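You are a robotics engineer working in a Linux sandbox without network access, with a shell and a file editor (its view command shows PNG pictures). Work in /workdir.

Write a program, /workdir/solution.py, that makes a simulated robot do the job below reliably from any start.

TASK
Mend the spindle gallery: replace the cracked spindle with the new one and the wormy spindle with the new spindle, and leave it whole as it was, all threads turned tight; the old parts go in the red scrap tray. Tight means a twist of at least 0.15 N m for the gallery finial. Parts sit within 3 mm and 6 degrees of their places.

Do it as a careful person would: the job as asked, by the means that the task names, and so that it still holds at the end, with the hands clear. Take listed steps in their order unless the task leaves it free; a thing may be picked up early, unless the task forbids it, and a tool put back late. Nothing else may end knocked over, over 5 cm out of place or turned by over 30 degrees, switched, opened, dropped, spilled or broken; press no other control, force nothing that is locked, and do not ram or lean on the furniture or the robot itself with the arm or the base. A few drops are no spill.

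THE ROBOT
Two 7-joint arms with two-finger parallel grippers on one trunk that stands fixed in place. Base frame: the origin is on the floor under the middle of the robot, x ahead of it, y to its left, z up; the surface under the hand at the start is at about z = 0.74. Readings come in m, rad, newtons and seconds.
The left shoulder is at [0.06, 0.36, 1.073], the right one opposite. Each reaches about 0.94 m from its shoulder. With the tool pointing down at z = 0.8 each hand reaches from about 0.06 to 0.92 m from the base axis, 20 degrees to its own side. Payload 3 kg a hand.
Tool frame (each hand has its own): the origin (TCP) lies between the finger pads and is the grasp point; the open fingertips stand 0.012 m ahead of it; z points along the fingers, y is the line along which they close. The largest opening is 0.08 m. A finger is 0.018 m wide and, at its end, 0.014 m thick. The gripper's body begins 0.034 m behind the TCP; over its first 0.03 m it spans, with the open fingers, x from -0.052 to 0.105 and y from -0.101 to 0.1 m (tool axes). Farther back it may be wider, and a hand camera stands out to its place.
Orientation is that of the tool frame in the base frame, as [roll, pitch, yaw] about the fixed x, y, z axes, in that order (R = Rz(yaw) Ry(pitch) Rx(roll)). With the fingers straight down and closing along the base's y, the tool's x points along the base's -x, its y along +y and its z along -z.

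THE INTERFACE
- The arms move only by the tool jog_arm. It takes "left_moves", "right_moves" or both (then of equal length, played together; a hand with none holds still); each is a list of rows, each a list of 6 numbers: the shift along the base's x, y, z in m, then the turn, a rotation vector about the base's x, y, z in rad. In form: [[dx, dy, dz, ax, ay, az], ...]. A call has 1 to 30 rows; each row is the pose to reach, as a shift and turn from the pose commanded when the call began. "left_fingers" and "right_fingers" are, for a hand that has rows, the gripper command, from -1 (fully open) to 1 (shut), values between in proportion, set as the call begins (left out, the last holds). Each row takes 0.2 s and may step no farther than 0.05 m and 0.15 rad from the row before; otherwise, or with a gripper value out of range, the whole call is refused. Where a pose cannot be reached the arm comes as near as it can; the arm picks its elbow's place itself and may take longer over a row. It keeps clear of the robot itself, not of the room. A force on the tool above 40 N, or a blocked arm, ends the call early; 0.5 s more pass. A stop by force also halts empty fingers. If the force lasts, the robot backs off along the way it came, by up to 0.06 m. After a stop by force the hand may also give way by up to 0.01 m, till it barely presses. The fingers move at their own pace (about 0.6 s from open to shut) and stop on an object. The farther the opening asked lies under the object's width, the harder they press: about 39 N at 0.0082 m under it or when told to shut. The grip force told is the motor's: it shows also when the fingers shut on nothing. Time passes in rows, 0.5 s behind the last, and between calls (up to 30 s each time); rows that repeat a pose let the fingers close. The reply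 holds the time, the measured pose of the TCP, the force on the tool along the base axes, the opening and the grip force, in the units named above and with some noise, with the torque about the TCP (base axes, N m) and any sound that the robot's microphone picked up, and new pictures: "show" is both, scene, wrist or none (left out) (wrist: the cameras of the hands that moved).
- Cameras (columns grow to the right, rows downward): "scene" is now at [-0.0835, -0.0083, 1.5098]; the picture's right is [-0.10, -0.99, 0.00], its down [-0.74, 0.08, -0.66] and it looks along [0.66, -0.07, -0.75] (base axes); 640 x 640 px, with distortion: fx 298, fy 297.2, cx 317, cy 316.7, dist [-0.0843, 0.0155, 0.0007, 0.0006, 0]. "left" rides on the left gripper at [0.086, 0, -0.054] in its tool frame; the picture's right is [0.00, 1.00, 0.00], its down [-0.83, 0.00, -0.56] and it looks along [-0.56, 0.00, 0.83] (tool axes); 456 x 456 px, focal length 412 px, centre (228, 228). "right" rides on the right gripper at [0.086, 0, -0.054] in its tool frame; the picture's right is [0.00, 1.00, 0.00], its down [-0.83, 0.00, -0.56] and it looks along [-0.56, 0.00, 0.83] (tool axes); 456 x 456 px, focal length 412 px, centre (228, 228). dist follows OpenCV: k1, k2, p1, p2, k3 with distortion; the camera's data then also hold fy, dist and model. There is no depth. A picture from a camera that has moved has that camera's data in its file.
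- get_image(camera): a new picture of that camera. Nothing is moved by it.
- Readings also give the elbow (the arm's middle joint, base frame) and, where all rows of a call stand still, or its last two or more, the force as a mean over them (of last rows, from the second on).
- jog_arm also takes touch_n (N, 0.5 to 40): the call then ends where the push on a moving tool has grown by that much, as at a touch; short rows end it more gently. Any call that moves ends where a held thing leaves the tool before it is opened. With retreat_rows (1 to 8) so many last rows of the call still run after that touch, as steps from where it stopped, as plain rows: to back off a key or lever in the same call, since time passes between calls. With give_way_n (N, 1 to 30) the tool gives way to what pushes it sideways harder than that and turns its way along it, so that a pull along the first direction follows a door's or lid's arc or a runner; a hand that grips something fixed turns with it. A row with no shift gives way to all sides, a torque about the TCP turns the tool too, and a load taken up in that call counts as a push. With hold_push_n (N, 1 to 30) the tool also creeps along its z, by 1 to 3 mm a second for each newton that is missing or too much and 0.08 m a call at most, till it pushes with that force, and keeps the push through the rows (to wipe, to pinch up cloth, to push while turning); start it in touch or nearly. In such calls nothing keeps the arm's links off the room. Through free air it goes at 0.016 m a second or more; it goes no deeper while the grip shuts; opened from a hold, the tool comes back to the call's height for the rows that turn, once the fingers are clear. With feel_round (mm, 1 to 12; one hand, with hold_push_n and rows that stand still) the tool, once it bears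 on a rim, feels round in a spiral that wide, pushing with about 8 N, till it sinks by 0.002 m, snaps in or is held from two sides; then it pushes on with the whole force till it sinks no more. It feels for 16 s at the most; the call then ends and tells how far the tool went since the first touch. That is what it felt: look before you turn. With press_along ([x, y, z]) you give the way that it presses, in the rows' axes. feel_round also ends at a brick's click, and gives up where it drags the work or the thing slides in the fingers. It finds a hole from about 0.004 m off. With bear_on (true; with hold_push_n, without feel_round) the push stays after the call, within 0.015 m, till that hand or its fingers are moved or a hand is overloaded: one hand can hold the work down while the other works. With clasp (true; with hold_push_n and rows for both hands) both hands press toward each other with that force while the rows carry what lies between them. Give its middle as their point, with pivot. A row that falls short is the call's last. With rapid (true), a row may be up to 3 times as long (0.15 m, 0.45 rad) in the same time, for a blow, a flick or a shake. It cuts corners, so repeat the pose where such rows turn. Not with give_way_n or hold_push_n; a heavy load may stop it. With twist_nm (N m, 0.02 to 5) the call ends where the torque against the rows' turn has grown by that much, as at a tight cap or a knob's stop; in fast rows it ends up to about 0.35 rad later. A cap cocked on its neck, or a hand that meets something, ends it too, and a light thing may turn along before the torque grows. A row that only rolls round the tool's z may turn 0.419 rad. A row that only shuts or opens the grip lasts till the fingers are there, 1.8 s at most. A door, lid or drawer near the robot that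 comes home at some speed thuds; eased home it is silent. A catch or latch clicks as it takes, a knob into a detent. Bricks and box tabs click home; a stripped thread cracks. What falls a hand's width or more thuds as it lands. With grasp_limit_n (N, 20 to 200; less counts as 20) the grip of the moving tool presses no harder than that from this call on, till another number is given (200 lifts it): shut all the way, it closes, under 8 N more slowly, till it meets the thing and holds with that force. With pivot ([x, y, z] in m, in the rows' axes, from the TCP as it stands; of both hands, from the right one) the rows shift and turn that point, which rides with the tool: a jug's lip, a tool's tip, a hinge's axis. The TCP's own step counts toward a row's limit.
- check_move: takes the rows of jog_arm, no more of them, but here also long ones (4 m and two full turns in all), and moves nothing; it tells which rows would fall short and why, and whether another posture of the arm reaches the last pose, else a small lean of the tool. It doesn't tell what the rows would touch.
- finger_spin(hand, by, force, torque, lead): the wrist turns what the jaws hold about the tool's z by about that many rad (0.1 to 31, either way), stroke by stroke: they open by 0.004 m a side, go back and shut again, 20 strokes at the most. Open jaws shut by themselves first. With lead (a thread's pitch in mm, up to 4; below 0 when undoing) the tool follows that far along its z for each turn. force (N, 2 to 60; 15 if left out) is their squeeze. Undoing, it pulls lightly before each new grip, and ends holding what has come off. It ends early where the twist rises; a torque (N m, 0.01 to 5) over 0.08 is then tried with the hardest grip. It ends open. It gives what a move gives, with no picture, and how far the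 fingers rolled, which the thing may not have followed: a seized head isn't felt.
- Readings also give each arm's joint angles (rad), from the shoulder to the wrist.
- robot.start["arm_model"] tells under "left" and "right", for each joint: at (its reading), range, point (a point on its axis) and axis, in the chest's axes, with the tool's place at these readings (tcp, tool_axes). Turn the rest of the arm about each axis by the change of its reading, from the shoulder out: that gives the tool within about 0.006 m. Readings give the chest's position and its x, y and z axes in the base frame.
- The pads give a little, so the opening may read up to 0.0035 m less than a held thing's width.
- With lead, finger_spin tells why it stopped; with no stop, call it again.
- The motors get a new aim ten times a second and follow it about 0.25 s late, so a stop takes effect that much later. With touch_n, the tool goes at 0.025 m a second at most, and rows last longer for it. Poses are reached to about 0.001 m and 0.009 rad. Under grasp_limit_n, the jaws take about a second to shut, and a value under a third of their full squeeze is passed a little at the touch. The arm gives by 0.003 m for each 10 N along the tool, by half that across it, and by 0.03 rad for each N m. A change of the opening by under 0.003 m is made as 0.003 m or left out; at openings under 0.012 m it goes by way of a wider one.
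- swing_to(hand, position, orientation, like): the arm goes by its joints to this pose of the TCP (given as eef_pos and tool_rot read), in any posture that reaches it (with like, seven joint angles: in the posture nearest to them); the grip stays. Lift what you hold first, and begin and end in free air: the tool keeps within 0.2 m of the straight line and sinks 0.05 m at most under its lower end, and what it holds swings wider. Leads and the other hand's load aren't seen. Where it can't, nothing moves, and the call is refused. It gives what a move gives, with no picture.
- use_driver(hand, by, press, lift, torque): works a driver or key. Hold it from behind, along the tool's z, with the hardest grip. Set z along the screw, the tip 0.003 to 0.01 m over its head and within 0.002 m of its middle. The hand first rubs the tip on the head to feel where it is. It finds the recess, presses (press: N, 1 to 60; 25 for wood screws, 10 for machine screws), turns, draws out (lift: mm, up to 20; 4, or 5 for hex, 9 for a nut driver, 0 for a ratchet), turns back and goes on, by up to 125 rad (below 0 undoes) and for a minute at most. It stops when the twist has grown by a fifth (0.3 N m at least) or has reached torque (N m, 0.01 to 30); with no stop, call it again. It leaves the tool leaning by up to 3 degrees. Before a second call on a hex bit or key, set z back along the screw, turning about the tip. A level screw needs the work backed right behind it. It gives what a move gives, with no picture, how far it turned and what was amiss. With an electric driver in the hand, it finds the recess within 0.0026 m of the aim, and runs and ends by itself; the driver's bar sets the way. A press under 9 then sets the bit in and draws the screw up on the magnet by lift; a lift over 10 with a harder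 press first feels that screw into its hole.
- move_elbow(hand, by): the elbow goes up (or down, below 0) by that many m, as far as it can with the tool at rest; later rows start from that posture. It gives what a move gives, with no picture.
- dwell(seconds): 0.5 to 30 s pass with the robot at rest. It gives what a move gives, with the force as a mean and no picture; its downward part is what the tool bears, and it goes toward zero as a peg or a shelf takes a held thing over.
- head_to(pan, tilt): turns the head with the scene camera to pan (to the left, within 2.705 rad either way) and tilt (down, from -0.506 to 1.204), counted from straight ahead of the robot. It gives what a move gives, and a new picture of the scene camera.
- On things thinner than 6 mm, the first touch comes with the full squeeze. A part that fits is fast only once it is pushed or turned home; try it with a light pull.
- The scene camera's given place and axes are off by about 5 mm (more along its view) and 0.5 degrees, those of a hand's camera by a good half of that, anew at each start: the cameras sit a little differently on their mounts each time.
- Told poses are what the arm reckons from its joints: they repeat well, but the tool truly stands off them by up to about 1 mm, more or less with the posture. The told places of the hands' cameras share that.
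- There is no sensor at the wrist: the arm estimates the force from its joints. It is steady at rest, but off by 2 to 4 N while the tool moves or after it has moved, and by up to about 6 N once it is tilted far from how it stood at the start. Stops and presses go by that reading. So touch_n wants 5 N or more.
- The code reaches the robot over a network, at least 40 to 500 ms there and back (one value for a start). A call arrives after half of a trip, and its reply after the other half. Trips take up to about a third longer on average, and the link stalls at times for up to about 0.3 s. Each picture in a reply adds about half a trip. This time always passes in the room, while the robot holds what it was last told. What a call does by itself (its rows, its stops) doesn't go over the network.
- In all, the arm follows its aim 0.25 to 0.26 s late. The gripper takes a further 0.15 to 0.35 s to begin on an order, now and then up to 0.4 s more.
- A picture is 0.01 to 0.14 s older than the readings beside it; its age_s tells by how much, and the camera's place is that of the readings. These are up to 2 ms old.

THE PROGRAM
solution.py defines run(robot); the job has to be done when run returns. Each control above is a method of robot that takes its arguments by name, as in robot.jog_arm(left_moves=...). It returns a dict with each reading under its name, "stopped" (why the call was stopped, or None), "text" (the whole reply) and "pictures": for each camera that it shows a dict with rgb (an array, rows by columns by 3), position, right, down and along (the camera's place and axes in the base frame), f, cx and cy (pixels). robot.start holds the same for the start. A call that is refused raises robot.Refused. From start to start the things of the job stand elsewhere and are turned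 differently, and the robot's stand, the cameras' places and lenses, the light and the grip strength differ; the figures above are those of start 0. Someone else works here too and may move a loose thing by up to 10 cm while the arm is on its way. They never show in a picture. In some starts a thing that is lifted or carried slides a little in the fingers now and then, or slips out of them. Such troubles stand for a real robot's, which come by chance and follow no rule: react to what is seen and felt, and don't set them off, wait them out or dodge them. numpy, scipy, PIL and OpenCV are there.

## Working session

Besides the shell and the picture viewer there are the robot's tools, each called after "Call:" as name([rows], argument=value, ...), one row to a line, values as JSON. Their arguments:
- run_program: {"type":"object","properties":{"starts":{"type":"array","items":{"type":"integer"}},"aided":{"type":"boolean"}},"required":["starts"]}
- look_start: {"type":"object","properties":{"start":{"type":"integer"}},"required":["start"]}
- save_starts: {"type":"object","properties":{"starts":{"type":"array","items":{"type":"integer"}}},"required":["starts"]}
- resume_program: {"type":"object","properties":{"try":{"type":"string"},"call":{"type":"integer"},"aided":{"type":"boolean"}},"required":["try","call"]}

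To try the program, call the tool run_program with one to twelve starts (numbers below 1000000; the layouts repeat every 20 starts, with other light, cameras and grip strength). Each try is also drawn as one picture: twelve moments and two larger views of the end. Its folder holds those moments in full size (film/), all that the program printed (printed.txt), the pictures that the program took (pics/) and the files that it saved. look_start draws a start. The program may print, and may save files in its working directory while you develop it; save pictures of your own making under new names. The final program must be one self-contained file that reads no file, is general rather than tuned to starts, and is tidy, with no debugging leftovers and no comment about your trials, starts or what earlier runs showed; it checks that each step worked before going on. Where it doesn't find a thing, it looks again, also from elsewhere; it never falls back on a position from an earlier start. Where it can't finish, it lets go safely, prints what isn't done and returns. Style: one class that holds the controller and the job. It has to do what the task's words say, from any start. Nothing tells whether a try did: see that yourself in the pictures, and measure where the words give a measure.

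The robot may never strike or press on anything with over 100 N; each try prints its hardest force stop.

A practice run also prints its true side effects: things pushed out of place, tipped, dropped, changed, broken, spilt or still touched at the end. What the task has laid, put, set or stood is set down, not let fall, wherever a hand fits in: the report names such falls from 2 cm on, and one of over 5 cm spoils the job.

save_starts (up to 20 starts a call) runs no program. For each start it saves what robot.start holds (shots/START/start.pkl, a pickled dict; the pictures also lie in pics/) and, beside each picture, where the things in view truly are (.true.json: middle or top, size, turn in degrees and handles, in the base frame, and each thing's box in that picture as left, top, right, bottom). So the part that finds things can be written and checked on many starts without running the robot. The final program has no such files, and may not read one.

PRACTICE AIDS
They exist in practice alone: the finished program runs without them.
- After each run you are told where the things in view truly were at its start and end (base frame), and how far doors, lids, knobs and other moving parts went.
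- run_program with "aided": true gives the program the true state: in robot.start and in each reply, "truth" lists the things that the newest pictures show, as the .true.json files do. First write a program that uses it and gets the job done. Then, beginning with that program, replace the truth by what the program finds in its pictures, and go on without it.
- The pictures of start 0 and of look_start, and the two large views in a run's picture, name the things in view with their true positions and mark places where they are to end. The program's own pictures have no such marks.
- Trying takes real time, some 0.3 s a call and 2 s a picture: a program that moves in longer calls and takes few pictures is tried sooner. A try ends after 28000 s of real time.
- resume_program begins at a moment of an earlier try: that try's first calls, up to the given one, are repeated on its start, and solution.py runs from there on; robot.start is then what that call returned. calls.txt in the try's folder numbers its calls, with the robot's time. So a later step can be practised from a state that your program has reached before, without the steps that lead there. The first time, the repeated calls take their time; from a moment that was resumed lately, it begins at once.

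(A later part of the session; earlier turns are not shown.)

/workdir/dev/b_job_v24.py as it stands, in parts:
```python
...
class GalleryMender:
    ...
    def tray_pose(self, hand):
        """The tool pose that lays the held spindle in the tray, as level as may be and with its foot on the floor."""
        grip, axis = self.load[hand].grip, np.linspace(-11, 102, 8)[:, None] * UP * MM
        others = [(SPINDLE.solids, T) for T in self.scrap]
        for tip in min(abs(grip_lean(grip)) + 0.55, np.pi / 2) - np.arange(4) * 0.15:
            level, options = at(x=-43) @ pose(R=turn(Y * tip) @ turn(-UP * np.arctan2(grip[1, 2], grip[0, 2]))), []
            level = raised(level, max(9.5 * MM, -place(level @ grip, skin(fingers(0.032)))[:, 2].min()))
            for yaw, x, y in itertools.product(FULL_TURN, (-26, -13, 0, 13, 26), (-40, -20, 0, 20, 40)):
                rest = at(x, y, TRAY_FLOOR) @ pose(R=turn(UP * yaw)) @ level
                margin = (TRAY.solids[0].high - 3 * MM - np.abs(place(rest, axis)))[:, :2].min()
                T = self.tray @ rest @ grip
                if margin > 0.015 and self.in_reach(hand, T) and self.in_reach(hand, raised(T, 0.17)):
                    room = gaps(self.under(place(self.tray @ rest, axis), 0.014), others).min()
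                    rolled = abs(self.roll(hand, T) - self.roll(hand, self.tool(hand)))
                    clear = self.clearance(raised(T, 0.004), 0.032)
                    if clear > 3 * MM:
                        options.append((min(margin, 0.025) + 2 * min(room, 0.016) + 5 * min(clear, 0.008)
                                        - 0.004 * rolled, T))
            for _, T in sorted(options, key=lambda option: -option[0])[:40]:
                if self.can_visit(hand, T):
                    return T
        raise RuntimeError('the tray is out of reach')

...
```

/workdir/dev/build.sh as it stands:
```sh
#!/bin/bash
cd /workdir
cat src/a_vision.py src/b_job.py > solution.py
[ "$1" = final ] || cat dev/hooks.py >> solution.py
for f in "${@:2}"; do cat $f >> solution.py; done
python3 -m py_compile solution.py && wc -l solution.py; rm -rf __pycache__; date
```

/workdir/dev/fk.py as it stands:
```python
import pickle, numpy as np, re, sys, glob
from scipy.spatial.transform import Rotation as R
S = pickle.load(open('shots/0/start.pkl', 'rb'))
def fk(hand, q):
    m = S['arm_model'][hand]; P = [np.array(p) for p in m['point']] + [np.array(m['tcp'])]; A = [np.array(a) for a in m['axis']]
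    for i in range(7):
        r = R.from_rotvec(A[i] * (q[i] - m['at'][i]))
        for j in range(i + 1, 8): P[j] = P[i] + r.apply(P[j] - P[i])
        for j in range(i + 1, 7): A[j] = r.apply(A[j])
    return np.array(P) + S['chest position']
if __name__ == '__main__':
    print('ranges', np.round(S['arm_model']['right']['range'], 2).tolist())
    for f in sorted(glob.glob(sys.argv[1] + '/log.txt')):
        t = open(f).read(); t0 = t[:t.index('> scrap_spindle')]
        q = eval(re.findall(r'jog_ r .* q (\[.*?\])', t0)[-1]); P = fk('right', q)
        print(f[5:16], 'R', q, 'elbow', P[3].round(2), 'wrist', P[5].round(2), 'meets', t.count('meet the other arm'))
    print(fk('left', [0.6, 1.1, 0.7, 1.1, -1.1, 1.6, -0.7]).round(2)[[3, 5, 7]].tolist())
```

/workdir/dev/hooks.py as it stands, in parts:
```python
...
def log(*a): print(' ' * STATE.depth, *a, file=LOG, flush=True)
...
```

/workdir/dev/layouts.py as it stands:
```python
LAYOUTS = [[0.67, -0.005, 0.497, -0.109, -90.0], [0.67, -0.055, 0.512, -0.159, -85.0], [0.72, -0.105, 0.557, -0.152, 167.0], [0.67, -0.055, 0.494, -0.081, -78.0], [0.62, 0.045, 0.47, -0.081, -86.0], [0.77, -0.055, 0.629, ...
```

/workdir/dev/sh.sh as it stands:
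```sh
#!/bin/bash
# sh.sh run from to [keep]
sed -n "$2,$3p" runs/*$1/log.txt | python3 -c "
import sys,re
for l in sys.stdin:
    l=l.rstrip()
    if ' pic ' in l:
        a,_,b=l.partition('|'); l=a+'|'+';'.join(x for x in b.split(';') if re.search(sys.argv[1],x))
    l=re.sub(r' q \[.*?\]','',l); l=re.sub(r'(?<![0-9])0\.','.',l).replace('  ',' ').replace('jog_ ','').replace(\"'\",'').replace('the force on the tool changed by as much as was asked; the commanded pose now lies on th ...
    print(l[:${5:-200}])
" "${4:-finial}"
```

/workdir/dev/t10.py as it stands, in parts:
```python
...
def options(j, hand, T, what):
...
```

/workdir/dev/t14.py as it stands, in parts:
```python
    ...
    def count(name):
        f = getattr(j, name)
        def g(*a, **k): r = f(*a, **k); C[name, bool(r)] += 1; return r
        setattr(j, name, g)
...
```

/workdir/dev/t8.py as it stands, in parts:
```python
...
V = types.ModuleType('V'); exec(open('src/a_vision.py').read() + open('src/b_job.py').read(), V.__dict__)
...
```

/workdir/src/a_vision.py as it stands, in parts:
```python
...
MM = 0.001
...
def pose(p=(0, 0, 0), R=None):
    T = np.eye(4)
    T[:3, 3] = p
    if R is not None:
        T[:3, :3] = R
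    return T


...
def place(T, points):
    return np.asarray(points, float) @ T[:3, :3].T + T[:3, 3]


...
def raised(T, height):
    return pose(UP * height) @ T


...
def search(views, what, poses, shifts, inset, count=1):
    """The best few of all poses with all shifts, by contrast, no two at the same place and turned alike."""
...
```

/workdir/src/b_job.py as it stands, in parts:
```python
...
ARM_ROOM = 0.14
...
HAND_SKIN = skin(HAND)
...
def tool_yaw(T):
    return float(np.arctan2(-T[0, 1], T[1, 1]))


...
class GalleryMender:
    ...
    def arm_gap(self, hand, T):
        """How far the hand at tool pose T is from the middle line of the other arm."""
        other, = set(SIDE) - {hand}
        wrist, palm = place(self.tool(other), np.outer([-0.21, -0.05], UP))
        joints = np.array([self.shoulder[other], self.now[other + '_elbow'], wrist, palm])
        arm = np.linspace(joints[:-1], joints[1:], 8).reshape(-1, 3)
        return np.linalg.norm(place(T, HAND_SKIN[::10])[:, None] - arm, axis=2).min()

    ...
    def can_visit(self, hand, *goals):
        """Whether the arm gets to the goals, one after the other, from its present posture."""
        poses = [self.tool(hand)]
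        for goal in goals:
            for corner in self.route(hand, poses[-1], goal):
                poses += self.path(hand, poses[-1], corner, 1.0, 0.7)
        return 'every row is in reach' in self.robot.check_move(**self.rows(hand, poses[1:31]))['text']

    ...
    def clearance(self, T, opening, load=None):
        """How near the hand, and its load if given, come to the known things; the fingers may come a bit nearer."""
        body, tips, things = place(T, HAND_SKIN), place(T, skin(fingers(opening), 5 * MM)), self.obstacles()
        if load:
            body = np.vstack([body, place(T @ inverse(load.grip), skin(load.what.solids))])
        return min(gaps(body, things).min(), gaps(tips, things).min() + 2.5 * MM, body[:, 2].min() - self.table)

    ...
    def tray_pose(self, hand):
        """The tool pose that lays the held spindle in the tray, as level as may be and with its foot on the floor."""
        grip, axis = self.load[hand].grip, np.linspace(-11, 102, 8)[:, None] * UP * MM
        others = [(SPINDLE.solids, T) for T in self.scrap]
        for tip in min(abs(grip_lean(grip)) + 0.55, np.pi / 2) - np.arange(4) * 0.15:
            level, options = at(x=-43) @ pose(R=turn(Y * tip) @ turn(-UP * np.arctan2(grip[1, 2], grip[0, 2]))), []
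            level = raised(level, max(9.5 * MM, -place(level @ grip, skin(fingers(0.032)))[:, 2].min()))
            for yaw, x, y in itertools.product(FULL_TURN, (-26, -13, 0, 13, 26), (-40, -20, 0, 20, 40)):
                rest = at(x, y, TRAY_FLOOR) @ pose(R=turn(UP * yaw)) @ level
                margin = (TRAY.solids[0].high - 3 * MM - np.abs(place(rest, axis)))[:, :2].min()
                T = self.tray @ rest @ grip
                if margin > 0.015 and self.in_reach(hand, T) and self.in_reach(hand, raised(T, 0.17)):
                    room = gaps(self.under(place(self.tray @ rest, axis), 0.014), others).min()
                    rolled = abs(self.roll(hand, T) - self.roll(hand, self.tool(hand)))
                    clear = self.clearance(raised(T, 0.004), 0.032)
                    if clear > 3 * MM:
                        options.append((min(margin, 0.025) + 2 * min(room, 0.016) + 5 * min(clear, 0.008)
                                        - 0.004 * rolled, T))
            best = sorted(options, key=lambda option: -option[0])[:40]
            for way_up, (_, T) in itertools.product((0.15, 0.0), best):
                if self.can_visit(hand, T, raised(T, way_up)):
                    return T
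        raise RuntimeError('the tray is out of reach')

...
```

```bash
cd /workdir && cat > dev/t45.py <<'E'
exec(open('dev/t8.py').read())
from fk import fk
from scipy.spatial.transform import Rotation as R
for f in sorted(glob.glob('runs/03[14]_start*/log.txt')):
    qr=None; done=set(); last=None
    for l in open(f):
        m=re.search(r'(?:jog_|swin) ([lr]) .*?-> (\[.*?\]) (\[.*?\]) .* q (\[.*?\])',l)
        if not m: continue
        T=V.pose(eval(m[2]),R.from_euler('xyz',eval(m[3])).as_matrix()); q=eval(m[4])
        if m[1]=='r': qr,Tr=q,T; continue
        if 'meet the other arm' in l and tuple(np.round(T[:3,3],2)) not in done:
            done.add(tuple(np.round(T[:3,3],2)))
            P=fk('right',qr); wrist,palm=V.place(Tr,np.outer([-.21,-.05],V.UP)); J=np.array([P[0],P[3],wrist,palm]); arm=np.linspace(J[:-1],J[1:],8).reshape(-1,3)
            print(f[5:17],T[:3,3].round(3),'yaw %.2f'%V.tool_yaw(T),'gap %.3f'%np.linalg.norm(V.place(T,V.HAND_SKIN[::10])[:,None]-arm,axis=2).min())
E
python3 dev/t45.py
```

```text
031_start61/ [ 0.498 -0.209  0.926] yaw -1.95 gap 0.078
031_start86/ [ 0.495 -0.193  0.94 ] yaw -1.67 gap 0.067
031_start87/ [ 0.49  -0.166  0.93 ] yaw -1.43 gap 0.111
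031_start88/ [ 0.434 -0.218  0.923] yaw -1.71 gap 0.052
031_start89/ [ 0.55  -0.227  0.896] yaw -2.44 gap 0.078
031_start89/ [ 0.547 -0.206  0.903] yaw -2.43 gap 0.092
031_start91/ [ 0.488 -0.218  0.917] yaw -1.95 gap 0.072
034_start101 [ 0.494 -0.193  0.922] yaw -1.73 gap 0.085
034_start92/ [ 0.469 -0.256  0.864] yaw -2.34 gap 0.091
034_start92/ [ 0.469 -0.255  0.864] yaw -2.33 gap 0.092
034_start94/ [ 0.475 -0.166  0.886] yaw -1.51 gap 0.081
034_start94/ [ 0.518 -0.161  0.895] yaw -1.77 gap 0.082
034_start96/ [ 0.495 -0.229  0.908] yaw -2.09 gap 0.070
034_start98/ [ 0.485 -0.216  0.914] yaw -1.95 gap 0.075
034_start98/ [ 0.479 -0.265  0.888] yaw -2.50 gap 0.084
034_start98/ [ 0.478 -0.265  0.888] yaw -2.50 gap 0.083
```

```bash
cd /workdir && python3 - <<'E'
p='src/b_job.py'; s=open(p).read()
def rep(a,b):
    global s
    assert s.count(a)==1,(s.count(a),a); s=s.replace(a,b)
rep('''            best = sorted(options, key=lambda option: -option[0])[:40]
            for way_up, (_, T) in itertools.product((0.15, 0.0), best):
                if self.can_visit(hand, T, raised(T, way_up)):
                    return T
''','''            for _, T in sorted(options, key=lambda option: -option[0])[:40]:
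                if self.can_visit(hand, T):
                    return T
''')
rep('''                    clear = self.clearance(raised(T, 0.004), 0.032)
                    if clear > 3 * MM:
                        options.append((min(margin, 0.025) + 2 * min(room, 0.016) + 5 * min(clear, 0.008)
                                        - 0.004 * rolled, T))
''','''                    clear, way_up = self.clearance(raised(T, 0.004), 0.032), self.arm_gap(hand, raised(T, 0.14))
                    if clear > 3 * MM:
                        options.append((min(margin, 0.025) + 2 * min(room, 0.016) + 5 * min(clear, 0.008)
                                        + 0.6 * min(way_up, ARM_ROOM) - 0.004 * rolled, T))
''')
open(p,'w').write(s)
E
awk 'length>120' src/*.py; dev/build.sh dev; cat dev/st.py | head -50
```

```text
1841 solution.py
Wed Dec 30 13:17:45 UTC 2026
"""rebuilds the job's state from a log, up to the first line that matches"""
exec(open('dev/t8.py').read())
import pickle, itertools
START = pickle.load(open('shots/0/start.pkl', 'rb'))
def P(txt):
    m = re.search(r'<\[(.*?)\] h(\S+) t(\S+?)>', txt); return np.array(m[1].split(), float), np.radians(float(m[2])), np.radians(float(m[3]))
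def level(txt): p, h, t = P(txt); return V.pose(p, V.turn(V.UP * h))
def state(run, pat, k=1):
    run = sorted(glob.glob('runs/*%s*' % run))[-1]; lines = open(run + '/log.txt').read().split('\n')
    end = [i for i, l in enumerate(lines) if re.search(pat, l)][k - 1]; lines = lines[:end + 1]
    j = V.GalleryMender(V.NS(start=START, check_move=None)); j.holder, j.fitter = 'right', 'left'; j.can_visit = lambda *a: True
    j.rail.shaft = V.pose(R=np.array([-V.UP, -V.X, V.Y]).T); what = None; j.last = {}
    for l in lines:
        s = l.strip()
        if s.startswith('< mount'): j.base = level(s); j.table = j.base[2, 3] - 0.012
        if s.startswith('> seek ') : what = 'tray' if 'scrap' in s else 'stand'
        if s.startswith('< seek <'): setattr(j, what, level(s))
        if s.startswith('> grasp'):
            if 'finial' in s: j.finial.home = False; j.finial.T = None
            if 'rail' in s: j.rail.home = False
        if s.startswith('> draw_spindle'):
            p = P(s)[0]
            if 'new' in s: j.stocked.remove(min(j.stocked, key=lambda y: np.linalg.norm(V.place(j.stand, [0, y * MM, 0.024]) - p)))
            else: j.filled.remove(102 if 'cracked' in s else -52)
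        if s.startswith('> insert_spindle'): slot = int(s.split()[-1])
        if s.startswith('> release left') and 'slot' in dir() and slot and slot not in j.filled: j.filled.append(slot); slot = None
        m = re.search(r'finial (\[[^]]*\]) y\S+ t0', s)
        if m and ' pic ' in s and not j.finial.home and eval(m[1])[2] < 0.76: j.finial.T = V.pose(np.array(eval(m[1])) - [0, 0, 0.015])
        m = re.search(r'#(\d+)', s)
        if m: call = int(m[1])
        if s.startswith('< look_round'): upto = call
        if s.startswith('< find'): j.found = P(s)
    ps = [p for p in pics(run) if p.call <= upto][-4:]
    j.table_views = [V.covered(view_of(p), j.obstacles()) for p in ps]; j.files = [p.file for p in ps]; j.truth = ps[-1].truth
    return j
def spindle_pose(p, h, t, near):
    return V.pose(p, V.turn(V.UP * h) @ V.turn(V.Y * t))
```

Call:
run_program(starts=[112,115,109,118,111,116,108,114,110,125], aided=true)

```text
start 112: the program ran to its end; ended at 1126 s after 427 calls; force stops 0; side effects: none; picture: runs/037_start112/film.png
truly, at the start (base frame, m): spindle middle [0.515, 0.085, 0.808], turned -90.0 degrees; spindle middle [0.67, -0.053, 0.818], turned -90.0 degrees; spindle middle [0.515, 0.025, 0.808], turned -90.0 degrees; spindle middle [0.67, -0.207, 0.818], turned -90.0 degrees; top rail middle [0.67, -0.105, 0.869], turned -90.0 degrees; gallery finial middle [0.67, -0.105, 0.891], turned -90.0 degrees; cracked spindle middle [0.67, -0.003, 0.818], turned -90.0 degrees; wormy spindle middle [0.67, -0.157, 0.818], turned -90.0 degrees; scrap tray top [0.504, -0.268, 0.744], turned -74.0 degrees; red tape gun middle [0.614, 0.334, 0.769], turned 10.0 degrees; red scrap tray middle [0.504, -0.268, 0.757], turned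 -74.0 degrees; gallery base middle [0.67, -0.105, 0.817], turned -90.0 degrees; spindle gallery leaflet middle [0.859, -0.079, 0.873], turned -91.0 degrees
truly, at the end (base frame, m): spindle middle [0.669, -0.157, 0.818], turned -91.0 degrees; spindle middle [0.67, -0.053, 0.818], turned -90.0 degrees; spindle middle [0.67, -0.003, 0.818], turned -90.0 degrees; spindle middle [0.67, -0.207, 0.818], turned -90.0 degrees; top rail middle [0.671, -0.105, 0.869], turned -90.0 degrees; gallery finial middle [0.67, -0.104, 0.891], turned 149.0 degrees; cracked spindle middle [0.507, -0.263, 0.754], turned -29.0 degrees; wormy spindle middle [0.496, -0.225, 0.754], turned -44.0 degrees; scrap tray top [0.504, -0.268, 0.744], turned -74.0 degrees; red scrap tray middle [0.504, -0.268, 0.757], turned -74.0 degrees; brown carton back bottom flap middle [0.488, 0.585, 0.751], turned to 0.0 degrees (shut 90.0, open 0.0); red tape gun middle [0.614, 0.334, 0.769], turned 10.0 degrees; brown carton back wall middle [0.58, 0.585, 0.751], turned to 178.0 degrees (shut 90.0, open 0.0)
truly, parts that move: brown carton right bottom flap turns from 90 (shut) to 0 (open) degrees: -0 at the start, -0 to -0 on the way, -0 at the end; brown carton back bottom flap turns from 90 (shut) to 0 (open) degrees: 0 at the start, 0 to 0 on the way, 0 at the end; brown carton back wall turns from 90 (shut) to 0 (open) degrees: 178 at the start, 178 to 178 on the way, 178 at the end
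Setback: the top rail was not to be seen in the right hand.
The gallery is mended.

start 115: the program ran to its end; ended at 1015 s after 379 calls; force stops 0; side effects: none; picture: runs/037_start115/film.png
truly, at the start (base frame, m): spindle middle [0.565, 0.135, 0.808], turned -90.0 degrees; spindle middle [0.72, -0.003, 0.818], turned -90.0 degrees; spindle middle [0.565, 0.075, 0.808], turned -90.0 degrees; spindle middle [0.72, -0.157, 0.818], turned -90.0 degrees; top rail middle [0.72, -0.055, 0.869], turned -90.0 degrees; gallery finial middle [0.72, -0.055, 0.891], turned -90.0 degrees; cracked spindle middle [0.72, 0.047, 0.818], turned -90.0 degrees; wormy spindle middle [0.72, -0.107, 0.818], turned -90.0 degrees; scrap tray top [0.558, -0.238, 0.744], turned -90.0 degrees; red scrap tray middle [0.558, -0.238, 0.757], turned -90.0 degrees; red tape gun middle [0.664, 0.384, 0.769], turned 10.0 degrees; gallery base middle [0.72, -0.055, 0.817], turned -90.0 degrees
truly, at the end (base frame, m): spindle middle [0.72, -0.107, 0.818], turned -124.0 degrees; spindle middle [0.719, -0.003, 0.818], turned -103.0 degrees; spindle middle [0.719, 0.047, 0.818], turned -105.0 degrees; spindle middle [0.719, -0.157, 0.818], turned -104.0 degrees; top rail middle [0.719, -0.054, 0.869], turned -90.0 degrees; gallery finial middle [0.719, -0.055, 0.891], turned 149.0 degrees; cracked spindle middle [0.55, -0.214, 0.754], turned -33.0 degrees; wormy spindle middle [0.554, -0.255, 0.754], turned -30.0 degrees; scrap tray top [0.558, -0.238, 0.744], turned -90.0 degrees; red scrap tray middle [0.558, -0.238, 0.757], turned -90.0 degrees; red tape gun middle [0.664, 0.384, 0.769], turned 10.0 degrees; brown carton back bottom flap middle [0.539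, 0.635, 0.751], turned to 0.0 degrees (shut 90.0, open 0.0)
truly, parts that move: brown carton right bottom flap turns from 90 (shut) to 0 (open) degrees: -0 at the start, -0 to -0 on the way, -0 at the end; brown carton back bottom flap turns from 90 (shut) to 0 (open) degrees: 0 at the start, 0 to 0 on the way, 0 at the end
Setback: the gallery is not to be seen where it stood.
The gallery is mended.

start 109: the program ran to its end; ended at 1122 s after 435 calls; force stops 0; side effects: none; picture: runs/037_start109/film.png
truly, at the start (base frame, m): spindle middle [0.565, 0.135, 0.808], turned -90.0 degrees; spindle middle [0.72, -0.003, 0.818], turned -90.0 degrees; spindle middle [0.565, 0.075, 0.808], turned -90.0 degrees; spindle middle [0.72, -0.157, 0.818], turned -90.0 degrees; top rail middle [0.72, -0.055, 0.869], turned -90.0 degrees; gallery finial middle [0.72, -0.055, 0.891], turned -90.0 degrees; cracked spindle middle [0.72, 0.047, 0.818], turned -90.0 degrees; wormy spindle middle [0.72, -0.107, 0.818], turned -90.0 degrees; scrap tray top [0.579, -0.224, 0.744], turned -79.0 degrees; red scrap tray middle [0.579, -0.224, 0.757], turned -79.0 degrees; red tape gun middle [0.664, 0.384, 0.769], turned 10.0 degrees; gallery base middle [0.72, -0.055, 0.817], turned -90.0 degrees
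truly, at the end (base frame, m): spindle middle [0.72, -0.107, 0.818], turned -91.0 degrees; spindle middle [0.72, -0.003, 0.818], turned -91.0 degrees; spindle middle [0.72, 0.047, 0.818], turned -91.0 degrees; spindle middle [0.72, -0.157, 0.818], turned -90.0 degrees; top rail middle [0.72, -0.056, 0.869], turned -90.0 degrees; gallery finial middle [0.72, -0.055, 0.891], turned 149.0 degrees; cracked spindle middle [0.553, -0.172, 0.754], turned -49.0 degrees; wormy spindle middle [0.592, -0.233, 0.754], turned 114.0 degrees; scrap tray top [0.579, -0.224, 0.744], turned -79.0 degrees; brown carton right bottom flap middle [0.542, 0.605, 0.745], turned to -0.0 degrees (shut 90.0, open 0.0); red tape gun middle [0.664, 0.384, 0.769], turned 10.0 degrees; red scrap tray middle [0.579, -0.224, 0.757], turned -79.0 degrees; brown carton back bottom flap middle [0.538, 0.635, 0.751], turned to 0.0 degrees (shut 90.0, open 0.0)
truly, parts that move: brown carton right bottom flap turns from 90 (shut) to 0 (open) degrees: -0 at the start, -0 to -0 on the way, -0 at the end; brown carton back bottom flap turns from 90 (shut) to 0 (open) degrees: 0 at the start, 0 to 0 on the way, 0 at the end
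The gallery is mended.

start 118: the program ran to its end; ended at 875 s after 375 calls; force stops 0; side effects: none; picture: runs/037_start118/film.png
truly, at the start (base frame, m): spindle middle [0.515, 0.135, 0.808], turned -90.0 degrees; spindle middle [0.67, -0.003, 0.818], turned -90.0 degrees; spindle middle [0.515, 0.075, 0.808], turned -90.0 degrees; spindle middle [0.67, -0.157, 0.818], turned -90.0 degrees; top rail middle [0.67, -0.055, 0.869], turned -90.0 degrees; gallery finial middle [0.67, -0.055, 0.891], turned -90.0 degrees; cracked spindle middle [0.67, 0.047, 0.818], turned -90.0 degrees; wormy spindle middle [0.67, -0.107, 0.818], turned -90.0 degrees; scrap tray top [0.501, -0.204, 0.744], turned -83.0 degrees; red scrap tray middle [0.501, -0.204, 0.757], turned -83.0 degrees; gallery base middle [0.67, -0.055, 0.817], turned -90.0 degrees; red tape gun middle [0.614, 0.384, 0.769], turned 10.0 degrees
truly, at the end (base frame, m): spindle middle [0.67, -0.108, 0.818], turned -80.0 degrees; spindle middle [0.67, -0.003, 0.818], turned -83.0 degrees; spindle middle [0.67, 0.047, 0.818], turned -92.0 degrees; spindle middle [0.67, -0.157, 0.818], turned -88.0 degrees; top rail middle [0.669, -0.055, 0.869], turned -90.0 degrees; gallery finial middle [0.67, -0.055, 0.891], turned 150.0 degrees; cracked spindle middle [0.494, -0.19, 0.754], turned 128.0 degrees; wormy spindle middle [0.503, -0.23, 0.754], turned 128.0 degrees; scrap tray top [0.501, -0.204, 0.744], turned -83.0 degrees; red tape gun middle [0.614, 0.384, 0.769], turned 10.0 degrees; red scrap tray middle [0.501, -0.204, 0.757], turned -83.0 degrees; brown carton back bottom flap middle [0.488, 0.635, 0.751], turned to 0.0 degrees (shut 90.0, open 0.0); brown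 carton back wall middle [0.58, 0.635, 0.751], turned to 178.0 degrees (shut 90.0, open 0.0)
truly, parts that move: brown carton right bottom flap turns from 90 (shut) to 0 (open) degrees: -0 at the start, -0 to -0 on the way, -0 at the end; brown carton back bottom flap turns from 90 (shut) to 0 (open) degrees: 0 at the start, 0 to 0 on the way, 0 at the end; brown carton back wall turns from 90 (shut) to 0 (open) degrees: 178 at the start, 178 to 178 on the way, 178 at the end
The gallery is mended.

start 111: the program ran to its end; ended at 1028 s after 371 calls; force stops 0; side effects: none; picture: runs/037_start111/film.png
truly, at the start (base frame, m): spindle middle [0.515, 0.135, 0.808], turned -90.0 degrees; spindle middle [0.67, -0.003, 0.818], turned -90.0 degrees; spindle middle [0.515, 0.075, 0.808], turned -90.0 degrees; spindle middle [0.67, -0.157, 0.818], turned -90.0 degrees; top rail middle [0.67, -0.055, 0.869], turned -90.0 degrees; gallery finial middle [0.67, -0.055, 0.891], turned -90.0 degrees; cracked spindle middle [0.67, 0.047, 0.818], turned -90.0 degrees; wormy spindle middle [0.67, -0.107, 0.818], turned -90.0 degrees; scrap tray top [0.503, -0.184, 0.744], turned -83.0 degrees; red scrap tray middle [0.503, -0.184, 0.757], turned -83.0 degrees; gallery base middle [0.67, -0.055, 0.817], turned -90.0 degrees; red tape gun middle [0.614, 0.384, 0.769], turned 10.0 degrees
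truly, at the end (base frame, m): spindle middle [0.67, -0.108, 0.818], turned -86.0 degrees; spindle middle [0.671, -0.003, 0.818], turned -83.0 degrees; spindle middle [0.67, 0.046, 0.818], turned -72.0 degrees; spindle middle [0.67, -0.157, 0.818], turned -92.0 degrees; top rail middle [0.671, -0.056, 0.869], turned -90.0 degrees; gallery finial middle [0.67, -0.055, 0.891], turned 53.0 degrees; cracked spindle middle [0.496, -0.166, 0.754], turned 142.0 degrees; wormy spindle middle [0.503, -0.206, 0.754], turned 142.0 degrees; scrap tray top [0.503, -0.184, 0.744], turned -83.0 degrees; red tape gun middle [0.614, 0.384, 0.769], turned 10.0 degrees; brown carton right bottom flap middle [0.492, 0.605, 0.745], turned to -0.0 degrees (shut 90.0, open 0.0); brown carton back bottom flap middle [0.488, 0.635, 0.751], turned to 0.0 degrees (shut 90.0, open 0.0); red scrap tray middle [0.503, -0.184, 0.757], turned -83.0 degrees; brown carton back wall middle [0.58, 0.635, 0.751], turned to 178.0 degrees (shut 90.0, open 0.0)
truly, parts that move: brown carton right bottom flap turns from 90 (shut) to 0 (open) degrees: -0 at the start, -0 to -0 on the way, -0 at the end; brown carton back bottom flap turns from 90 (shut) to 0 (open) degrees: 0 at the start, 0 to 0 on the way, 0 at the end; brown carton back wall turns from 90 (shut) to 0 (open) degrees: 178 at the start, 178 to 178 on the way, 178 at the end
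The gallery is mended.

start 116: the program ran to its end; ended at 1149 s after 460 calls; force stops 0; side effects: none; picture: runs/037_start116/film.png
truly, at the start (base frame, m): spindle middle [0.515, 0.135, 0.808], turned -90.0 degrees; spindle middle [0.67, -0.003, 0.818], turned -90.0 degrees; spindle middle [0.515, 0.075, 0.808], turned -90.0 degrees; spindle middle [0.67, -0.157, 0.818], turned -90.0 degrees; top rail middle [0.67, -0.055, 0.869], turned -90.0 degrees; gallery finial middle [0.67, -0.055, 0.891], turned -90.0 degrees; cracked spindle middle [0.67, 0.047, 0.818], turned -90.0 degrees; wormy spindle middle [0.67, -0.107, 0.818], turned -90.0 degrees; scrap tray top [0.51, -0.176, 0.744], turned -90.0 degrees; red tape gun middle [0.614, 0.384, 0.769], turned 10.0 degrees; gallery base middle [0.67, -0.055, 0.817], turned -90.0 degrees; red scrap tray middle [0.51, -0.176, 0.757], turned -90.0 degrees
truly, at the end (base frame, m): spindle middle [0.67, -0.107, 0.818], turned -91.0 degrees; spindle middle [0.67, -0.003, 0.818], turned -92.0 degrees; spindle middle [0.671, 0.046, 0.818], turned 80.0 degrees; spindle middle [0.67, -0.157, 0.818], turned -91.0 degrees; top rail middle [0.67, -0.055, 0.869], turned -90.0 degrees; gallery finial middle [0.67, -0.055, 0.891], turned 150.0 degrees; cracked spindle middle [0.498, -0.162, 0.754], turned -59.0 degrees; wormy spindle middle [0.511, -0.202, 0.754], turned 135.0 degrees; scrap tray top [0.51, -0.176, 0.744], turned -90.0 degrees; red tape gun middle [0.614, 0.384, 0.769], turned 10.0 degrees; brown carton right bottom flap middle [0.492, 0.605, 0.745], turned to -0.0 degrees (shut 90.0, open 0.0); brown carton back bottom flap middle [0.488, 0.635, 0.751], turned to 0.0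 degrees (shut 90.0, open 0.0); red scrap tray middle [0.51, -0.176, 0.757], turned -90.0 degrees; brown carton back wall middle [0.58, 0.635, 0.751], turned to 178.0 degrees (shut 90.0, open 0.0)
truly, parts that move: brown carton right bottom flap turns from 90 (shut) to 0 (open) degrees: -0 at the start, -0 to -0 on the way, -0 at the end; brown carton back bottom flap turns from 90 (shut) to 0 (open) degrees: 0 at the start, 0 to 0 on the way, 0 at the end; brown carton back wall turns from 90 (shut) to 0 (open) degrees: 178 at the start, 178 to 178 on the way, 178 at the end; brown carton right wall turns from 90 (shut) to 0 (open) degrees: 2 at the start, 2 to 2 on the way, 2 at the end
Setback: the new spindle slipped out of the left hand.
Setback: the tray is no longer where it was seen.
Setback: the tray is no longer where it was seen.
The gallery is mended.

start 108: the program ran to its end; ended at 883 s after 362 calls; force stops 0; side effects: none; picture: runs/037_start108/film.png
truly, at the start (base frame, m): spindle middle [0.465, 0.135, 0.808], turned -90.0 degrees; spindle middle [0.62, -0.003, 0.818], turned -90.0 degrees; spindle middle [0.465, 0.075, 0.808], turned -90.0 degrees; spindle middle [0.62, -0.157, 0.818], turned -90.0 degrees; top rail middle [0.62, -0.055, 0.869], turned -90.0 degrees; gallery finial middle [0.62, -0.055, 0.891], turned -90.0 degrees; cracked spindle middle [0.62, 0.047, 0.818], turned -90.0 degrees; wormy spindle middle [0.62, -0.107, 0.818], turned -90.0 degrees; scrap tray top [0.451, -0.178, 0.744], turned -84.0 degrees; red scrap tray middle [0.451, -0.178, 0.757], turned -84.0 degrees; gallery base middle [0.62, -0.055, 0.817], turned -90.0 degrees; red tape gun middle [0.564, 0.384, 0.769], turned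 10.0 degrees
truly, at the end (base frame, m): spindle middle [0.62, -0.108, 0.818], turned -91.0 degrees; spindle middle [0.621, -0.003, 0.818], turned -91.0 degrees; spindle middle [0.621, 0.046, 0.818], turned -93.0 degrees; spindle middle [0.62, -0.157, 0.818], turned -91.0 degrees; top rail middle [0.62, -0.056, 0.869], turned -90.0 degrees; gallery finial middle [0.62, -0.055, 0.891], turned 126.0 degrees; cracked spindle middle [0.45, -0.163, 0.754], turned 157.0 degrees; wormy spindle middle [0.468, -0.197, 0.754], turned 157.0 degrees; scrap tray top [0.451, -0.178, 0.744], turned -84.0 degrees; red tape gun middle [0.564, 0.384, 0.769], turned 10.0 degrees; brown carton back bottom flap middle [0.438, 0.635, 0.751], turned to 0.0 degrees (shut 90.0, open 0.0); red scrap tray middle [0.451, -0.178, 0.757], turned -84.0 degrees; brown carton back wall middle [0.53, 0.635, 0.751], turned to 178.0 degrees (shut 90.0, open 0.0)
truly, parts that move: brown carton right bottom flap turns from 90 (shut) to 0 (open) degrees: -0 at the start, -0 to -0 on the way, -0 at the end; brown carton back bottom flap turns from 90 (shut) to 0 (open) degrees: 0 at the start, 0 to 0 on the way, 0 at the end; brown carton back wall turns from 90 (shut) to 0 (open) degrees: 178 at the start, 178 to 178 on the way, 178 at the end
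The gallery is mended.

start 114: the program ran to its end; ended at 1059 s after 377 calls; force stops 0; side effects: none; picture: runs/037_start114/film.png
truly, at the start (base frame, m): spindle middle [0.515, 0.235, 0.808], turned -90.0 degrees; spindle middle [0.67, 0.097, 0.818], turned -90.0 degrees; spindle middle [0.515, 0.175, 0.808], turned -90.0 degrees; spindle middle [0.67, -0.057, 0.818], turned -90.0 degrees; top rail middle [0.67, 0.045, 0.869], turned -90.0 degrees; gallery finial middle [0.67, 0.045, 0.891], turned -90.0 degrees; cracked spindle middle [0.67, 0.147, 0.818], turned -90.0 degrees; wormy spindle middle [0.67, -0.007, 0.818], turned -90.0 degrees; scrap tray top [0.497, -0.13, 0.744], turned -86.0 degrees; red scrap tray middle [0.497, -0.13, 0.757], turned -86.0 degrees; gallery base middle [0.67, 0.045, 0.817], turned -90.0 degrees; red tape gun middle [0.614, 0.484, 0.769], turned 10.0 degrees
truly, at the end (base frame, m): spindle middle [0.67, -0.007, 0.818], turned -90.0 degrees; spindle middle [0.67, 0.097, 0.818], turned -90.0 degrees; spindle middle [0.671, 0.147, 0.818], turned -90.0 degrees; spindle middle [0.67, -0.056, 0.818], turned -90.0 degrees; top rail middle [0.67, 0.045, 0.869], turned -90.0 degrees; gallery finial middle [0.67, 0.045, 0.891], turned 139.0 degrees; cracked spindle middle [0.502, -0.125, 0.754], turned -26.0 degrees; wormy spindle middle [0.486, -0.106, 0.754], turned -27.0 degrees; scrap tray top [0.497, -0.13, 0.744], turned -86.0 degrees; red tape gun middle [0.614, 0.484, 0.769], turned 10.0 degrees
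The gallery is mended.

start 110: the program ran to its end; ended at 753 s after 352 calls; force stops 0; side effects: none; picture: runs/037_start110/film.png
truly, at the start (base frame, m): spindle middle [0.465, 0.185, 0.808], turned -90.0 degrees; spindle middle [0.62, 0.047, 0.818], turned -90.0 degrees; spindle middle [0.465, 0.125, 0.808], turned -90.0 degrees; spindle middle [0.62, -0.107, 0.818], turned -90.0 degrees; top rail middle [0.62, -0.005, 0.869], turned -90.0 degrees; gallery finial middle [0.62, -0.005, 0.891], turned -90.0 degrees; cracked spindle middle [0.62, 0.097, 0.818], turned -90.0 degrees; wormy spindle middle [0.62, -0.057, 0.818], turned -90.0 degrees; scrap tray top [0.456, -0.154, 0.744], turned -75.0 degrees; red tape gun middle [0.564, 0.434, 0.769], turned 10.0 degrees; gallery base middle [0.62, -0.005, 0.817], turned -90.0 degrees; spindle gallery leaflet middle [0.911, 0.11, 0.873], turned -89.0 degrees; red scrap tray middle [0.456, -0.154, 0.757], turned -75.0 degrees
truly, at the end (base frame, m): spindle middle [0.621, -0.057, 0.818], turned -90.0 degrees; spindle middle [0.62, 0.047, 0.818], turned -90.0 degrees; spindle middle [0.621, 0.097, 0.818], turned -90.0 degrees; spindle middle [0.62, -0.107, 0.818], turned -90.0 degrees; top rail middle [0.622, -0.556, 0.747], turned -90.0 degrees; gallery finial middle [0.499, 0.016, 0.755], turned -89.0 degrees; cracked spindle middle [0.483, -0.144, 0.754], turned 162.0 degrees; wormy spindle middle [0.421, -0.114, 0.754], turned 149.0 degrees; scrap tray top [0.456, -0.154, 0.744], turned -75.0 degrees; red tape gun middle [0.564, 0.434, 0.769], turned 10.0 degrees; red scrap tray middle [0.456, -0.154, 0.757], turned -75.0 degrees; brown carton back bottom flap middle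 [0.438, 0.685, 0.751], turned to 0.0 degrees (shut 90.0, open 0.0)
truly, parts that move: brown carton right bottom flap turns from 90 (shut) to 0 (open) degrees: -0 at the start, -0 to -0 on the way, -0 at the end; brown carton back bottom flap turns from 90 (shut) to 0 (open) degrees: 0 at the start, 0 to 0 on the way, 0 at the end; brown carton right wall turns from 90 (shut) to 0 (open) degrees: 2 at the start, 2 to 2 on the way, 2 at the end
Setback: the top rail slipped out of the right hand.
Setback: not enough values to unpack (expected 5, got 0).
Setback: not enough values to unpack (expected 5, got 0).
Setback: not enough values to unpack (expected 5, got 0).
Setback: not enough values to unpack (expected 5, got 0).
Setback: not enough values to unpack (expected 5, got 0).
Setback: not enough values to unpack (expected 5, got 0).
Setback: not enough values to unpack (expected 5, got 0).
Setback: not enough values to unpack (expected 5, got 0).
Giving up: too many setbacks in one step.
Not done: the finial is not tight; the top rail is not back on.

start 125: the program ran to its end; ended at 916 s after 365 calls; force stops 0; side effects: none; picture: runs/037_start125/film.png
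truly, at the start (base frame, m): spindle middle [0.615, 0.135, 0.808], turned -90.0 degrees; spindle middle [0.77, -0.003, 0.818], turned -90.0 degrees; spindle middle [0.615, 0.075, 0.808], turned -90.0 degrees; spindle middle [0.77, -0.157, 0.818], turned -90.0 degrees; top rail middle [0.77, -0.055, 0.869], turned -90.0 degrees; gallery finial middle [0.77, -0.055, 0.891], turned -90.0 degrees; cracked spindle middle [0.77, 0.047, 0.818], turned -90.0 degrees; wormy spindle middle [0.77, -0.107, 0.818], turned -90.0 degrees; scrap tray top [0.629, -0.16, 0.744], turned 94.0 degrees; red tape gun middle [0.714, 0.384, 0.769], turned 10.0 degrees; red scrap tray middle [0.629, -0.16, 0.757], turned 94.0 degrees; gallery base middle [0.77, -0.055, 0.817], turned -90.0 degrees
truly, at the end (base frame, m): spindle middle [0.769, -0.107, 0.818], turned -90.0 degrees; spindle middle [0.77, -0.002, 0.818], turned -90.0 degrees; spindle middle [0.77, 0.048, 0.818], turned -88.0 degrees; spindle middle [0.77, -0.156, 0.818], turned -90.0 degrees; top rail middle [0.77, -0.054, 0.869], turned -90.0 degrees; gallery finial middle [0.77, -0.054, 0.891], turned -26.0 degrees; cracked spindle middle [0.627, -0.151, 0.754], turned 140.0 degrees; wormy spindle middle [0.645, -0.191, 0.754], turned 157.0 degrees; scrap tray top [0.629, -0.16, 0.744], turned 94.0 degrees; brown carton back bottom flap middle [0.588, 0.635, 0.751], turned to 0.0 degrees (shut 90.0, open 0.0)
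truly, parts that move: brown carton right bottom flap turns from 90 (shut) to 0 (open) degrees: -0 at the start, -0 to -0 on the way, -0 at the end; brown carton back bottom flap turns from 90 (shut) to 0 (open) degrees: 0 at the start, 0 to 0 on the way, 0 at the end
The gallery is mended.
```

```bash
cd /workdir && n=$(grep -n "slipped" runs/037_start110/log.txt | head -1 | cut -d: -f1); echo $n; dev/sh.sh 037_start110 $((n-12)) $((n+60)) 'rail' 240; tail -30 runs/037_start110/log.txt | cut -c1-200; grep -c "meet the other arm" runs/037_*/log.txt
```

```text
264
  #136 420.2s r n5 {touch_n: 10} -> [.619, -.0043, .8724] [-3.133, -.003, -1.571] F [-1.0, 1.1, -1.2] Tz .03 o .0498 .1
  #137 421.0s r n1 -> [.6198, -.0045, .8718] [-3.142, .006, -1.562] F [-1.5, 2.4, -.8] Tz .1 o .0498 .0
  #138 421.8s r n1 -> [.62, -.0046, .8719] [-3.141, -.003, -1.562] F [-1.2, 1.8, -1.2] Tz .05 o .0498 .0
  #139 422.7s r n1 -> [.619, -.0044, .872] [-3.141, -.003, -1.562] F [-1.6, 1.9, .4] Tz .11 o .0498 .2
  #140 423.5s r n1 -> [.6195, -.0047, .8717] [-3.141, -.003, -1.562] F [-1.2, 2.0, .2] Tz .1 o .0498 .0
 > grasp right top rail <[.  .  .003] h-90.0 t180.0>
   #141 425.2s r n1 {right_fingers: 1.0, grasp_limit_n: 200} -> [.62, -.0048, .8714] [-3.141, -.003, -1.564] F [-2.8, 3.4, .3] Tz .06 o .034 29.8
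  #142 427.3s r n7 {touch_n: 15} -> [.6203, -.0052, .9008] [-3.141, -.003, -1.564] F [-1.4, 1.2, .0] Tz .08 o .034 29.4
 > hold right top rail
  #143 428.4s r n1 -> [.6199, -.0048, .9124] [-3.141, -.003, -1.564] F [-2.1, 1.0, -1.9] Tz .11 o .034 29.8
  #144 429.3s r n22 -> [.6196, -.0308, .9131] [-3.14, -.002, -1.562] F [-1.1, 2.3, -1.4] Tz .1 o .0 23.4 !! stopped in row 2 (right hand): the held thing left the tool; the commanded pose is now the measured one
  #145 430.9s dwel r n0 {seconds: 1.0} -> [.6197, -.0311, .913] [-3.141, -.003, -1.564] F [-1.4, 2.3, -2.3] Tz .07 o .0 24.0
 XX remove_rail the top rail slipped out of the right hand
  #146 432.7s r n4 {touch_n: 20} -> [.6203, -.0316, .9427] [-3.141, -.003, -1.564] F [-.7, -.2, -.8] Tz .01 o .0 23.2
 > remove_rail
 > hold right top rail
  > pick_up right top rail
  > find right top rail
   > look_round right [ .6197 -.0311 .7399]
   > park right
     #147 436.8s r n13 -> [.4207, -.4092, 1.1008] [-3.14, .001, 3.142] F [-.4, 1.1, -.7] Tz .14 o .0 23.2
    #148 438.9s r n1 {right_fingers: -1.0} -> [.42, -.4093, 1.1011] [-3.14, .001, 3.142] F [-.4, 1.7, -.8] Tz .13 o .08 .1
    #149 442.0s r n12 -> [.6098, -.1705, 1.0456] [3.138, .003, -1.635] F [-2.6, .8, .3] Tz .2 o .08 .1
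    #150 pic right | top rail [.621, -.005, .869] y-90 t0
    #151 445.4s r n13 -> [.6147, -.0304, 1.0791] [-3.131, -.456, 3.135] F [-1.3, -1.5, -1.4] Tz -.07 o .08 .1
    #152 pic right | top rail [.621, -.005, .869] y-90 t0
    #153 447.4s r n5 -> [.4546, -.03, 1.0333] [3.138, .106, 3.142] F [-3.2, .7, -.5] Tz .02 o .08 .0
    #154 pic right | top rail [.621, -.005, .869] y-90 t0
    #155 450.4s r n11 -> [.5829, .1015, 1.0463] [-3.14, -.005, 1.84] F [-1.6, 1.0, .5] Tz .04 o .08 .0
    #156 pic right | top rail [.621, -.005, .869] y-90 t0
   < look_round [4]
    fit teal <[ .6202 -.0045 .8695] h.3 t178.5> s.64 c.71
    fit teal <[ .6199 -.0041 .8697] h.2 t179.9> s.88 c.72
    fit teal <[ .6208 -.0047 .868 ] h.2 t175.0> s.59 c.65
    fit teal <[ .6199 -.0042 .8697] h.2 t179.9> s.88 c.72
    fit teal <[ .6213 -.0266 .8664] h.6 t131.4> s.47 c.52
    fit teal <[ .6196 -.0266 .871 ] h.2 t132.2> s.70 c.54
    fit teal <[ .632 -.0178 .8588] h177.2 t84.1> s.55 c.62
    fit teal <[ .632 -.0181 .8591] h-179.8 t82.7> s.63 c.64
    fit teal <[ .636 -.0162 .8581] h179.1 t71.5> s.32 c.32
    fit teal <[ .6343 -.0164 .8585] h-180.0 t75.3> s.45 c.45
    fit teal <[ .6194 -.0079 .8807] h179.9 t36.4> s.36 c.56
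    fit teal <[ .6193 -.0078 .8806] h-179.8 t37.3> s.38 c.55
  < find <[ .6199 -.0042 .8697] h.2 t179.9>
  > unfold right
   > park right
    #157 456.9s r n14 -> [.4201, -.4097, 1.1] [3.133, .002, -3.136] F [-3.2, 1.7, -.6] Tz .14 o .08 .1
    #158 461.3s swin r n0 {position: [.42, -.41, 1.1], orientation: [3.141592653589793, .0, 3.141592653589793], like: [.6, -.75, -.6, 2.55, -.45, 1.27, .3]} -> [.42, -.4102, 1.1004] [-3.138, .0, 3.138] F [-1.2, 1.8, -1.8] Tz .0 o .08 .0
    #159 464.3s r n12 -> [.6187, -.0033, .9457] [-3.141, .0, -3.136] F [-.8, .2, -1.9] Tz .02 o .08 .1
  > plan_grip right top rail <[ .6199 -.0042 .8697] h.2 t179.9>
  < plan <[.6198 .0208 .8697] h-89.8 t162.8> cost .38 lean 1.87 open .045 [.  .025 .  ]
   #161 467.1s r n1 {right_fingers: -.125} -> [.6193, -.0039, .9451] [3.14, .002, -3.136] F [-2.1, -.5, -1.0] Tz .08 o .045 .0
   #162 470.3s r n13 -> [.6199, .0209, .9203] [3.138, .302, -1.564] F [-1.2, 2.0, 1.2] Tz .07 o .045 .0
   #163 pic right | top rail [.621, -.005, .869] y-90 t0
    fit teal <[ .6202 -.0046 .8687] h.2 t179.9> s1.00 c1.00
  > come_down right <[.6201 .0204 .8697] h-89.8 t162.8>
    #164 472.9s r n5 {touch_n: 7} -> [.6199, .0207, .8777] [-3.14, .297, -1.566] F [-2.2, -.1, .3] Tz -.07 o .045 .0
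    #165 474.5s r n5 {touch_n: 6} -> [.6206, .0202, .8696] [-3.14, .297, -1.566] F [-3.1, .2, 1.4] Tz -.15 o .045 .2
  < come_down False
   #166 475.4s r n1 -> [.6204, .0206, .87] [-3.14, .304, -1.571] F [-4.2, 2.4, .3] Tz -.13 o .045 .2
   #167 476.3s r n1 -> [.6195, .0202, .8696] [-3.14, .304, -1.571] F [-3.2, 2.1, .0] Tz -.17 o .045 .1
   #168 477.1s r n1 -> [.6197, .0205, .8693] [3.135, .293, -1.564] F [-1.9, 1.4, -.6] Tz -.06 o .045 .1
   #169 477.9s r n1 -> [.6204, .0199, .8702] [-3.14, .304, -1.562] F [-2.2, .5, .1] Tz -.08 o .045 .0
   #170 478.8s r n1 -> [.6199, .0215, .8699] [-3.14, .293, -1.571] F [-2.5, -.4, .0] Tz -.05 o .045 .0
  > grasp right top rail <[-.0002 .0261 .0002] h-90.2 t163.2>
    #171 480.5s r n1 {right_fingers: 1.0, grasp_limit_n: 200} -> [.62, .0213, .8699] [3.141, .293, -1.571] F [-2.9, -.2, .5] Tz -.1 o .034 29.9
   #172 482.5s r n7 {touch_n: 20} -> [.6201, .0202, .8993] [3.141, .293, -1.571] F [-1.4, .3, -1.2] Tz -.09 o .034 30.1
  #173 483.8s r n1 -> [.62, .0205, .9089] [3.141, .293, -1.571] F [-3.3, .7, -1.1] Tz -.08 o .034 30.2
  #174 488.8s r n22 -> [.6209, -.5279, .9096] [-3.14, .297, -1.576] F [.1, 3.1, -1.7] Tz .0 o .034 29.9
  #175 489.8s r n2 -> [.6211, -.5281, .8699] [-3.14, .295, -1.568] F [-1.6, 1.8, -1.2] Tz .04 o .034 30.3
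  #176 493.9s r n9 {touch_n: 8} -> [.6211, -.527, .7841] [-3.141, .297, -1.576] F [-3.1, 2.1, 1.4] Tz -.01 o .034 30.2
  #177 494.9s move r n0 {by: .1} -> [.621, -.5272, .7842] [-3.141, .297, -1.576] F [-3.0, 2.1, 1.3] Tz .0 o .034 30.1 !! right hand out of reach, approached as far as the arm can: row 1
  #178 495.8s move r n0 {by: .1} -> [.621, -.5272, .7842] [-3.141, .297, -1.576] F [-3.1, 2.1, 1.5] Tz -.01 o .034 29.8 !! right hand out of reach, approached as far as the arm can: row 1
    try: _mend(self)
         ~~~~~^^^^^^
  File "solution.py", line 1716, in mend
    self.persist(self.holder, self.refit_rail)
    ~~~~~~~~~~~~^^^^^^^^^^^^^^^^^^^^^^^^^^^^^^
  File "solution.py", line 1685, in persist
    raise RuntimeError('too many setbacks in one step')
RuntimeError: too many setbacks in one step

 > let_go
    #340 729.7s jog_ l n1 {'left_fingers': -0.25} -> [0.42, 0.4098, 1.099] [3.136, -0.004, -3.142] F [0.8, 3.2, 4.9] Tz 0.0 o 0.05 0.1 q [0.4, -0.7, -0.5, 2.6, -0.3, 1.2, 0.2]
  > park left
     #341 730.5s jog_ l n1  -> [0.42, 0.4098, 1.1002] [3.136, -0.004, -3.142] F [1.3, 2.6, 1.8] Tz -0.03 o 0.05 0.1 q [0.4, -0.7, -0.5, 2.6, -0.3, 1.2, 0.2]
  > lay_aside right
     #342 736.0s jog_ r n22  -> [0.6198, -0.5055, 0.8886] [3.138, 0.289, -1.574] F [-1.6, 0.5, -1.5] Tz 0.08 o 0.034 30.0 q [-0.1, 0.4, -0.3, 2.0, 0.5, 0.9, -2.2]
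     #343 736.8s jog_ r n1  -> [0.6214, -0.5302, 0.8876] [-3.134, 0.3, -1.571] F [-3.0, 2.1, -0.6] Tz 0.02 o 0.034 29.9 q [-0.1, 0.4, -0.3, 2.0, 0.5, 0.9, -2.3]
     #344 738.6s jog_ r n5  -> [0.6219, -0.5297, 0.7876] [3.138, 0.291, -1.574] F [-2.9, 1.9, -1.9] Tz -0.03 o 0.034 30.1 q [-0.1, 0.6, -0.2, 1.9, 0.6, 0.8, -2.4]
   > set_down right <[ 0.6217 -0.5296  0.7475] h-90.1 t163.2>
    > come_down right <[ 0.6217 -0.5296  0.7625] h-90.1 t163.2> 0.0350
       #345 739.9s jog_ r n2 {'touch_n': 7} -> [0.6216, -0.5295, 0.7702] [-3.136, 0.295, -1.573] F [-2.2, 2.1, 1.1] Tz 0.08 o 0.034 30.0 q [-0.1, 0.7, -0.2, 1.9, 0.6, 0.7, -2.4]
       #346 742.8s jog_ r n22 {'touch_n': 6} -> [0.6228, -0.5294, 0.7542] [-3.138, 0.295, -1.573] F [-1.0, -0.2, 0.5] Tz 0.21 o 0.034 29.9 q [-0.1, 0.7, -0.2, 1.9, 0.6, 0.7, -2.4] !! stopped in row 11
    < come_down True
    > release right
       #347 744.0s jog_ r n1 {'right_fingers': -0.17500000000000004} -> [0.6223, -0.5293, 0.7542] [-3.138, 0.293, -1.573] F [-2.0, 0.2, 0.5] Tz 0.05 o 0.047 0.1 q [-0.1, 0.7, -0.2, 1.9, 0.6, 0.7, -2.4
     #348 745.5s jog_ r n4  -> [0.6217, -0.5289, 0.804] [-3.138, 0.293, -1.573] F [-2.9, 0.2, -0.6] Tz 0.0 o 0.047 0.0 q [-0.1, 0.6, -0.2, 2.0, 0.6, 0.8, -2.4]
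    #349 746.8s jog_ r n1 {'right_fingers': -0.25} -> [0.6217, -0.529, 0.8039] [-3.138, 0.293, -1.573] F [-3.1, 0.2, -0.6] Tz -0.01 o 0.05 0.1 q [-0.1, 0.6, -0.2, 2.0, 0.6, 0.8, -2.4]
  > park right
     #350 748.1s jog_ r n3  -> [0.622, -0.5297, 0.9218] [-3.141, 0.29, -1.574] F [-3.2, -0.1, -1.6] Tz -0.05 o 0.05 0.1 q [-0.1, 0.4, -0.3, 2.0, 0.5, 1.0, -2.2]
     #351 751.3s jog_ r n13  -> [0.4198, -0.41, 1.0995] [3.14, 0.0, 3.137] F [-0.8, 2.7, -0.8] Tz 0.21 o 0.05 0.2 q [-0.1, -0.6, -0.1, 2.6, -0.0, 1.2, -0.1]
     #352 753.2s swin r n0 {'position': [0.42, -0.41, 1.1], 'orientation': [3.141592653589793, 0.0, 3.141592653589793], 'like': [0.6, -0.75, -0.6, 2.55, -0.45, 1.27, 0.3]} -> [0.4196, -0.4099, 1.0999]
runs/037_start108/log.txt:0
runs/037_start109/log.txt:0
runs/037_start110/log.txt:0
runs/037_start111/log.txt:0
runs/037_start112/log.txt:0
runs/037_start114/log.txt:0
runs/037_start115/log.txt:0
runs/037_start116/log.txt:0
runs/037_start118/log.txt:0
runs/037_start125/log.txt:0
```

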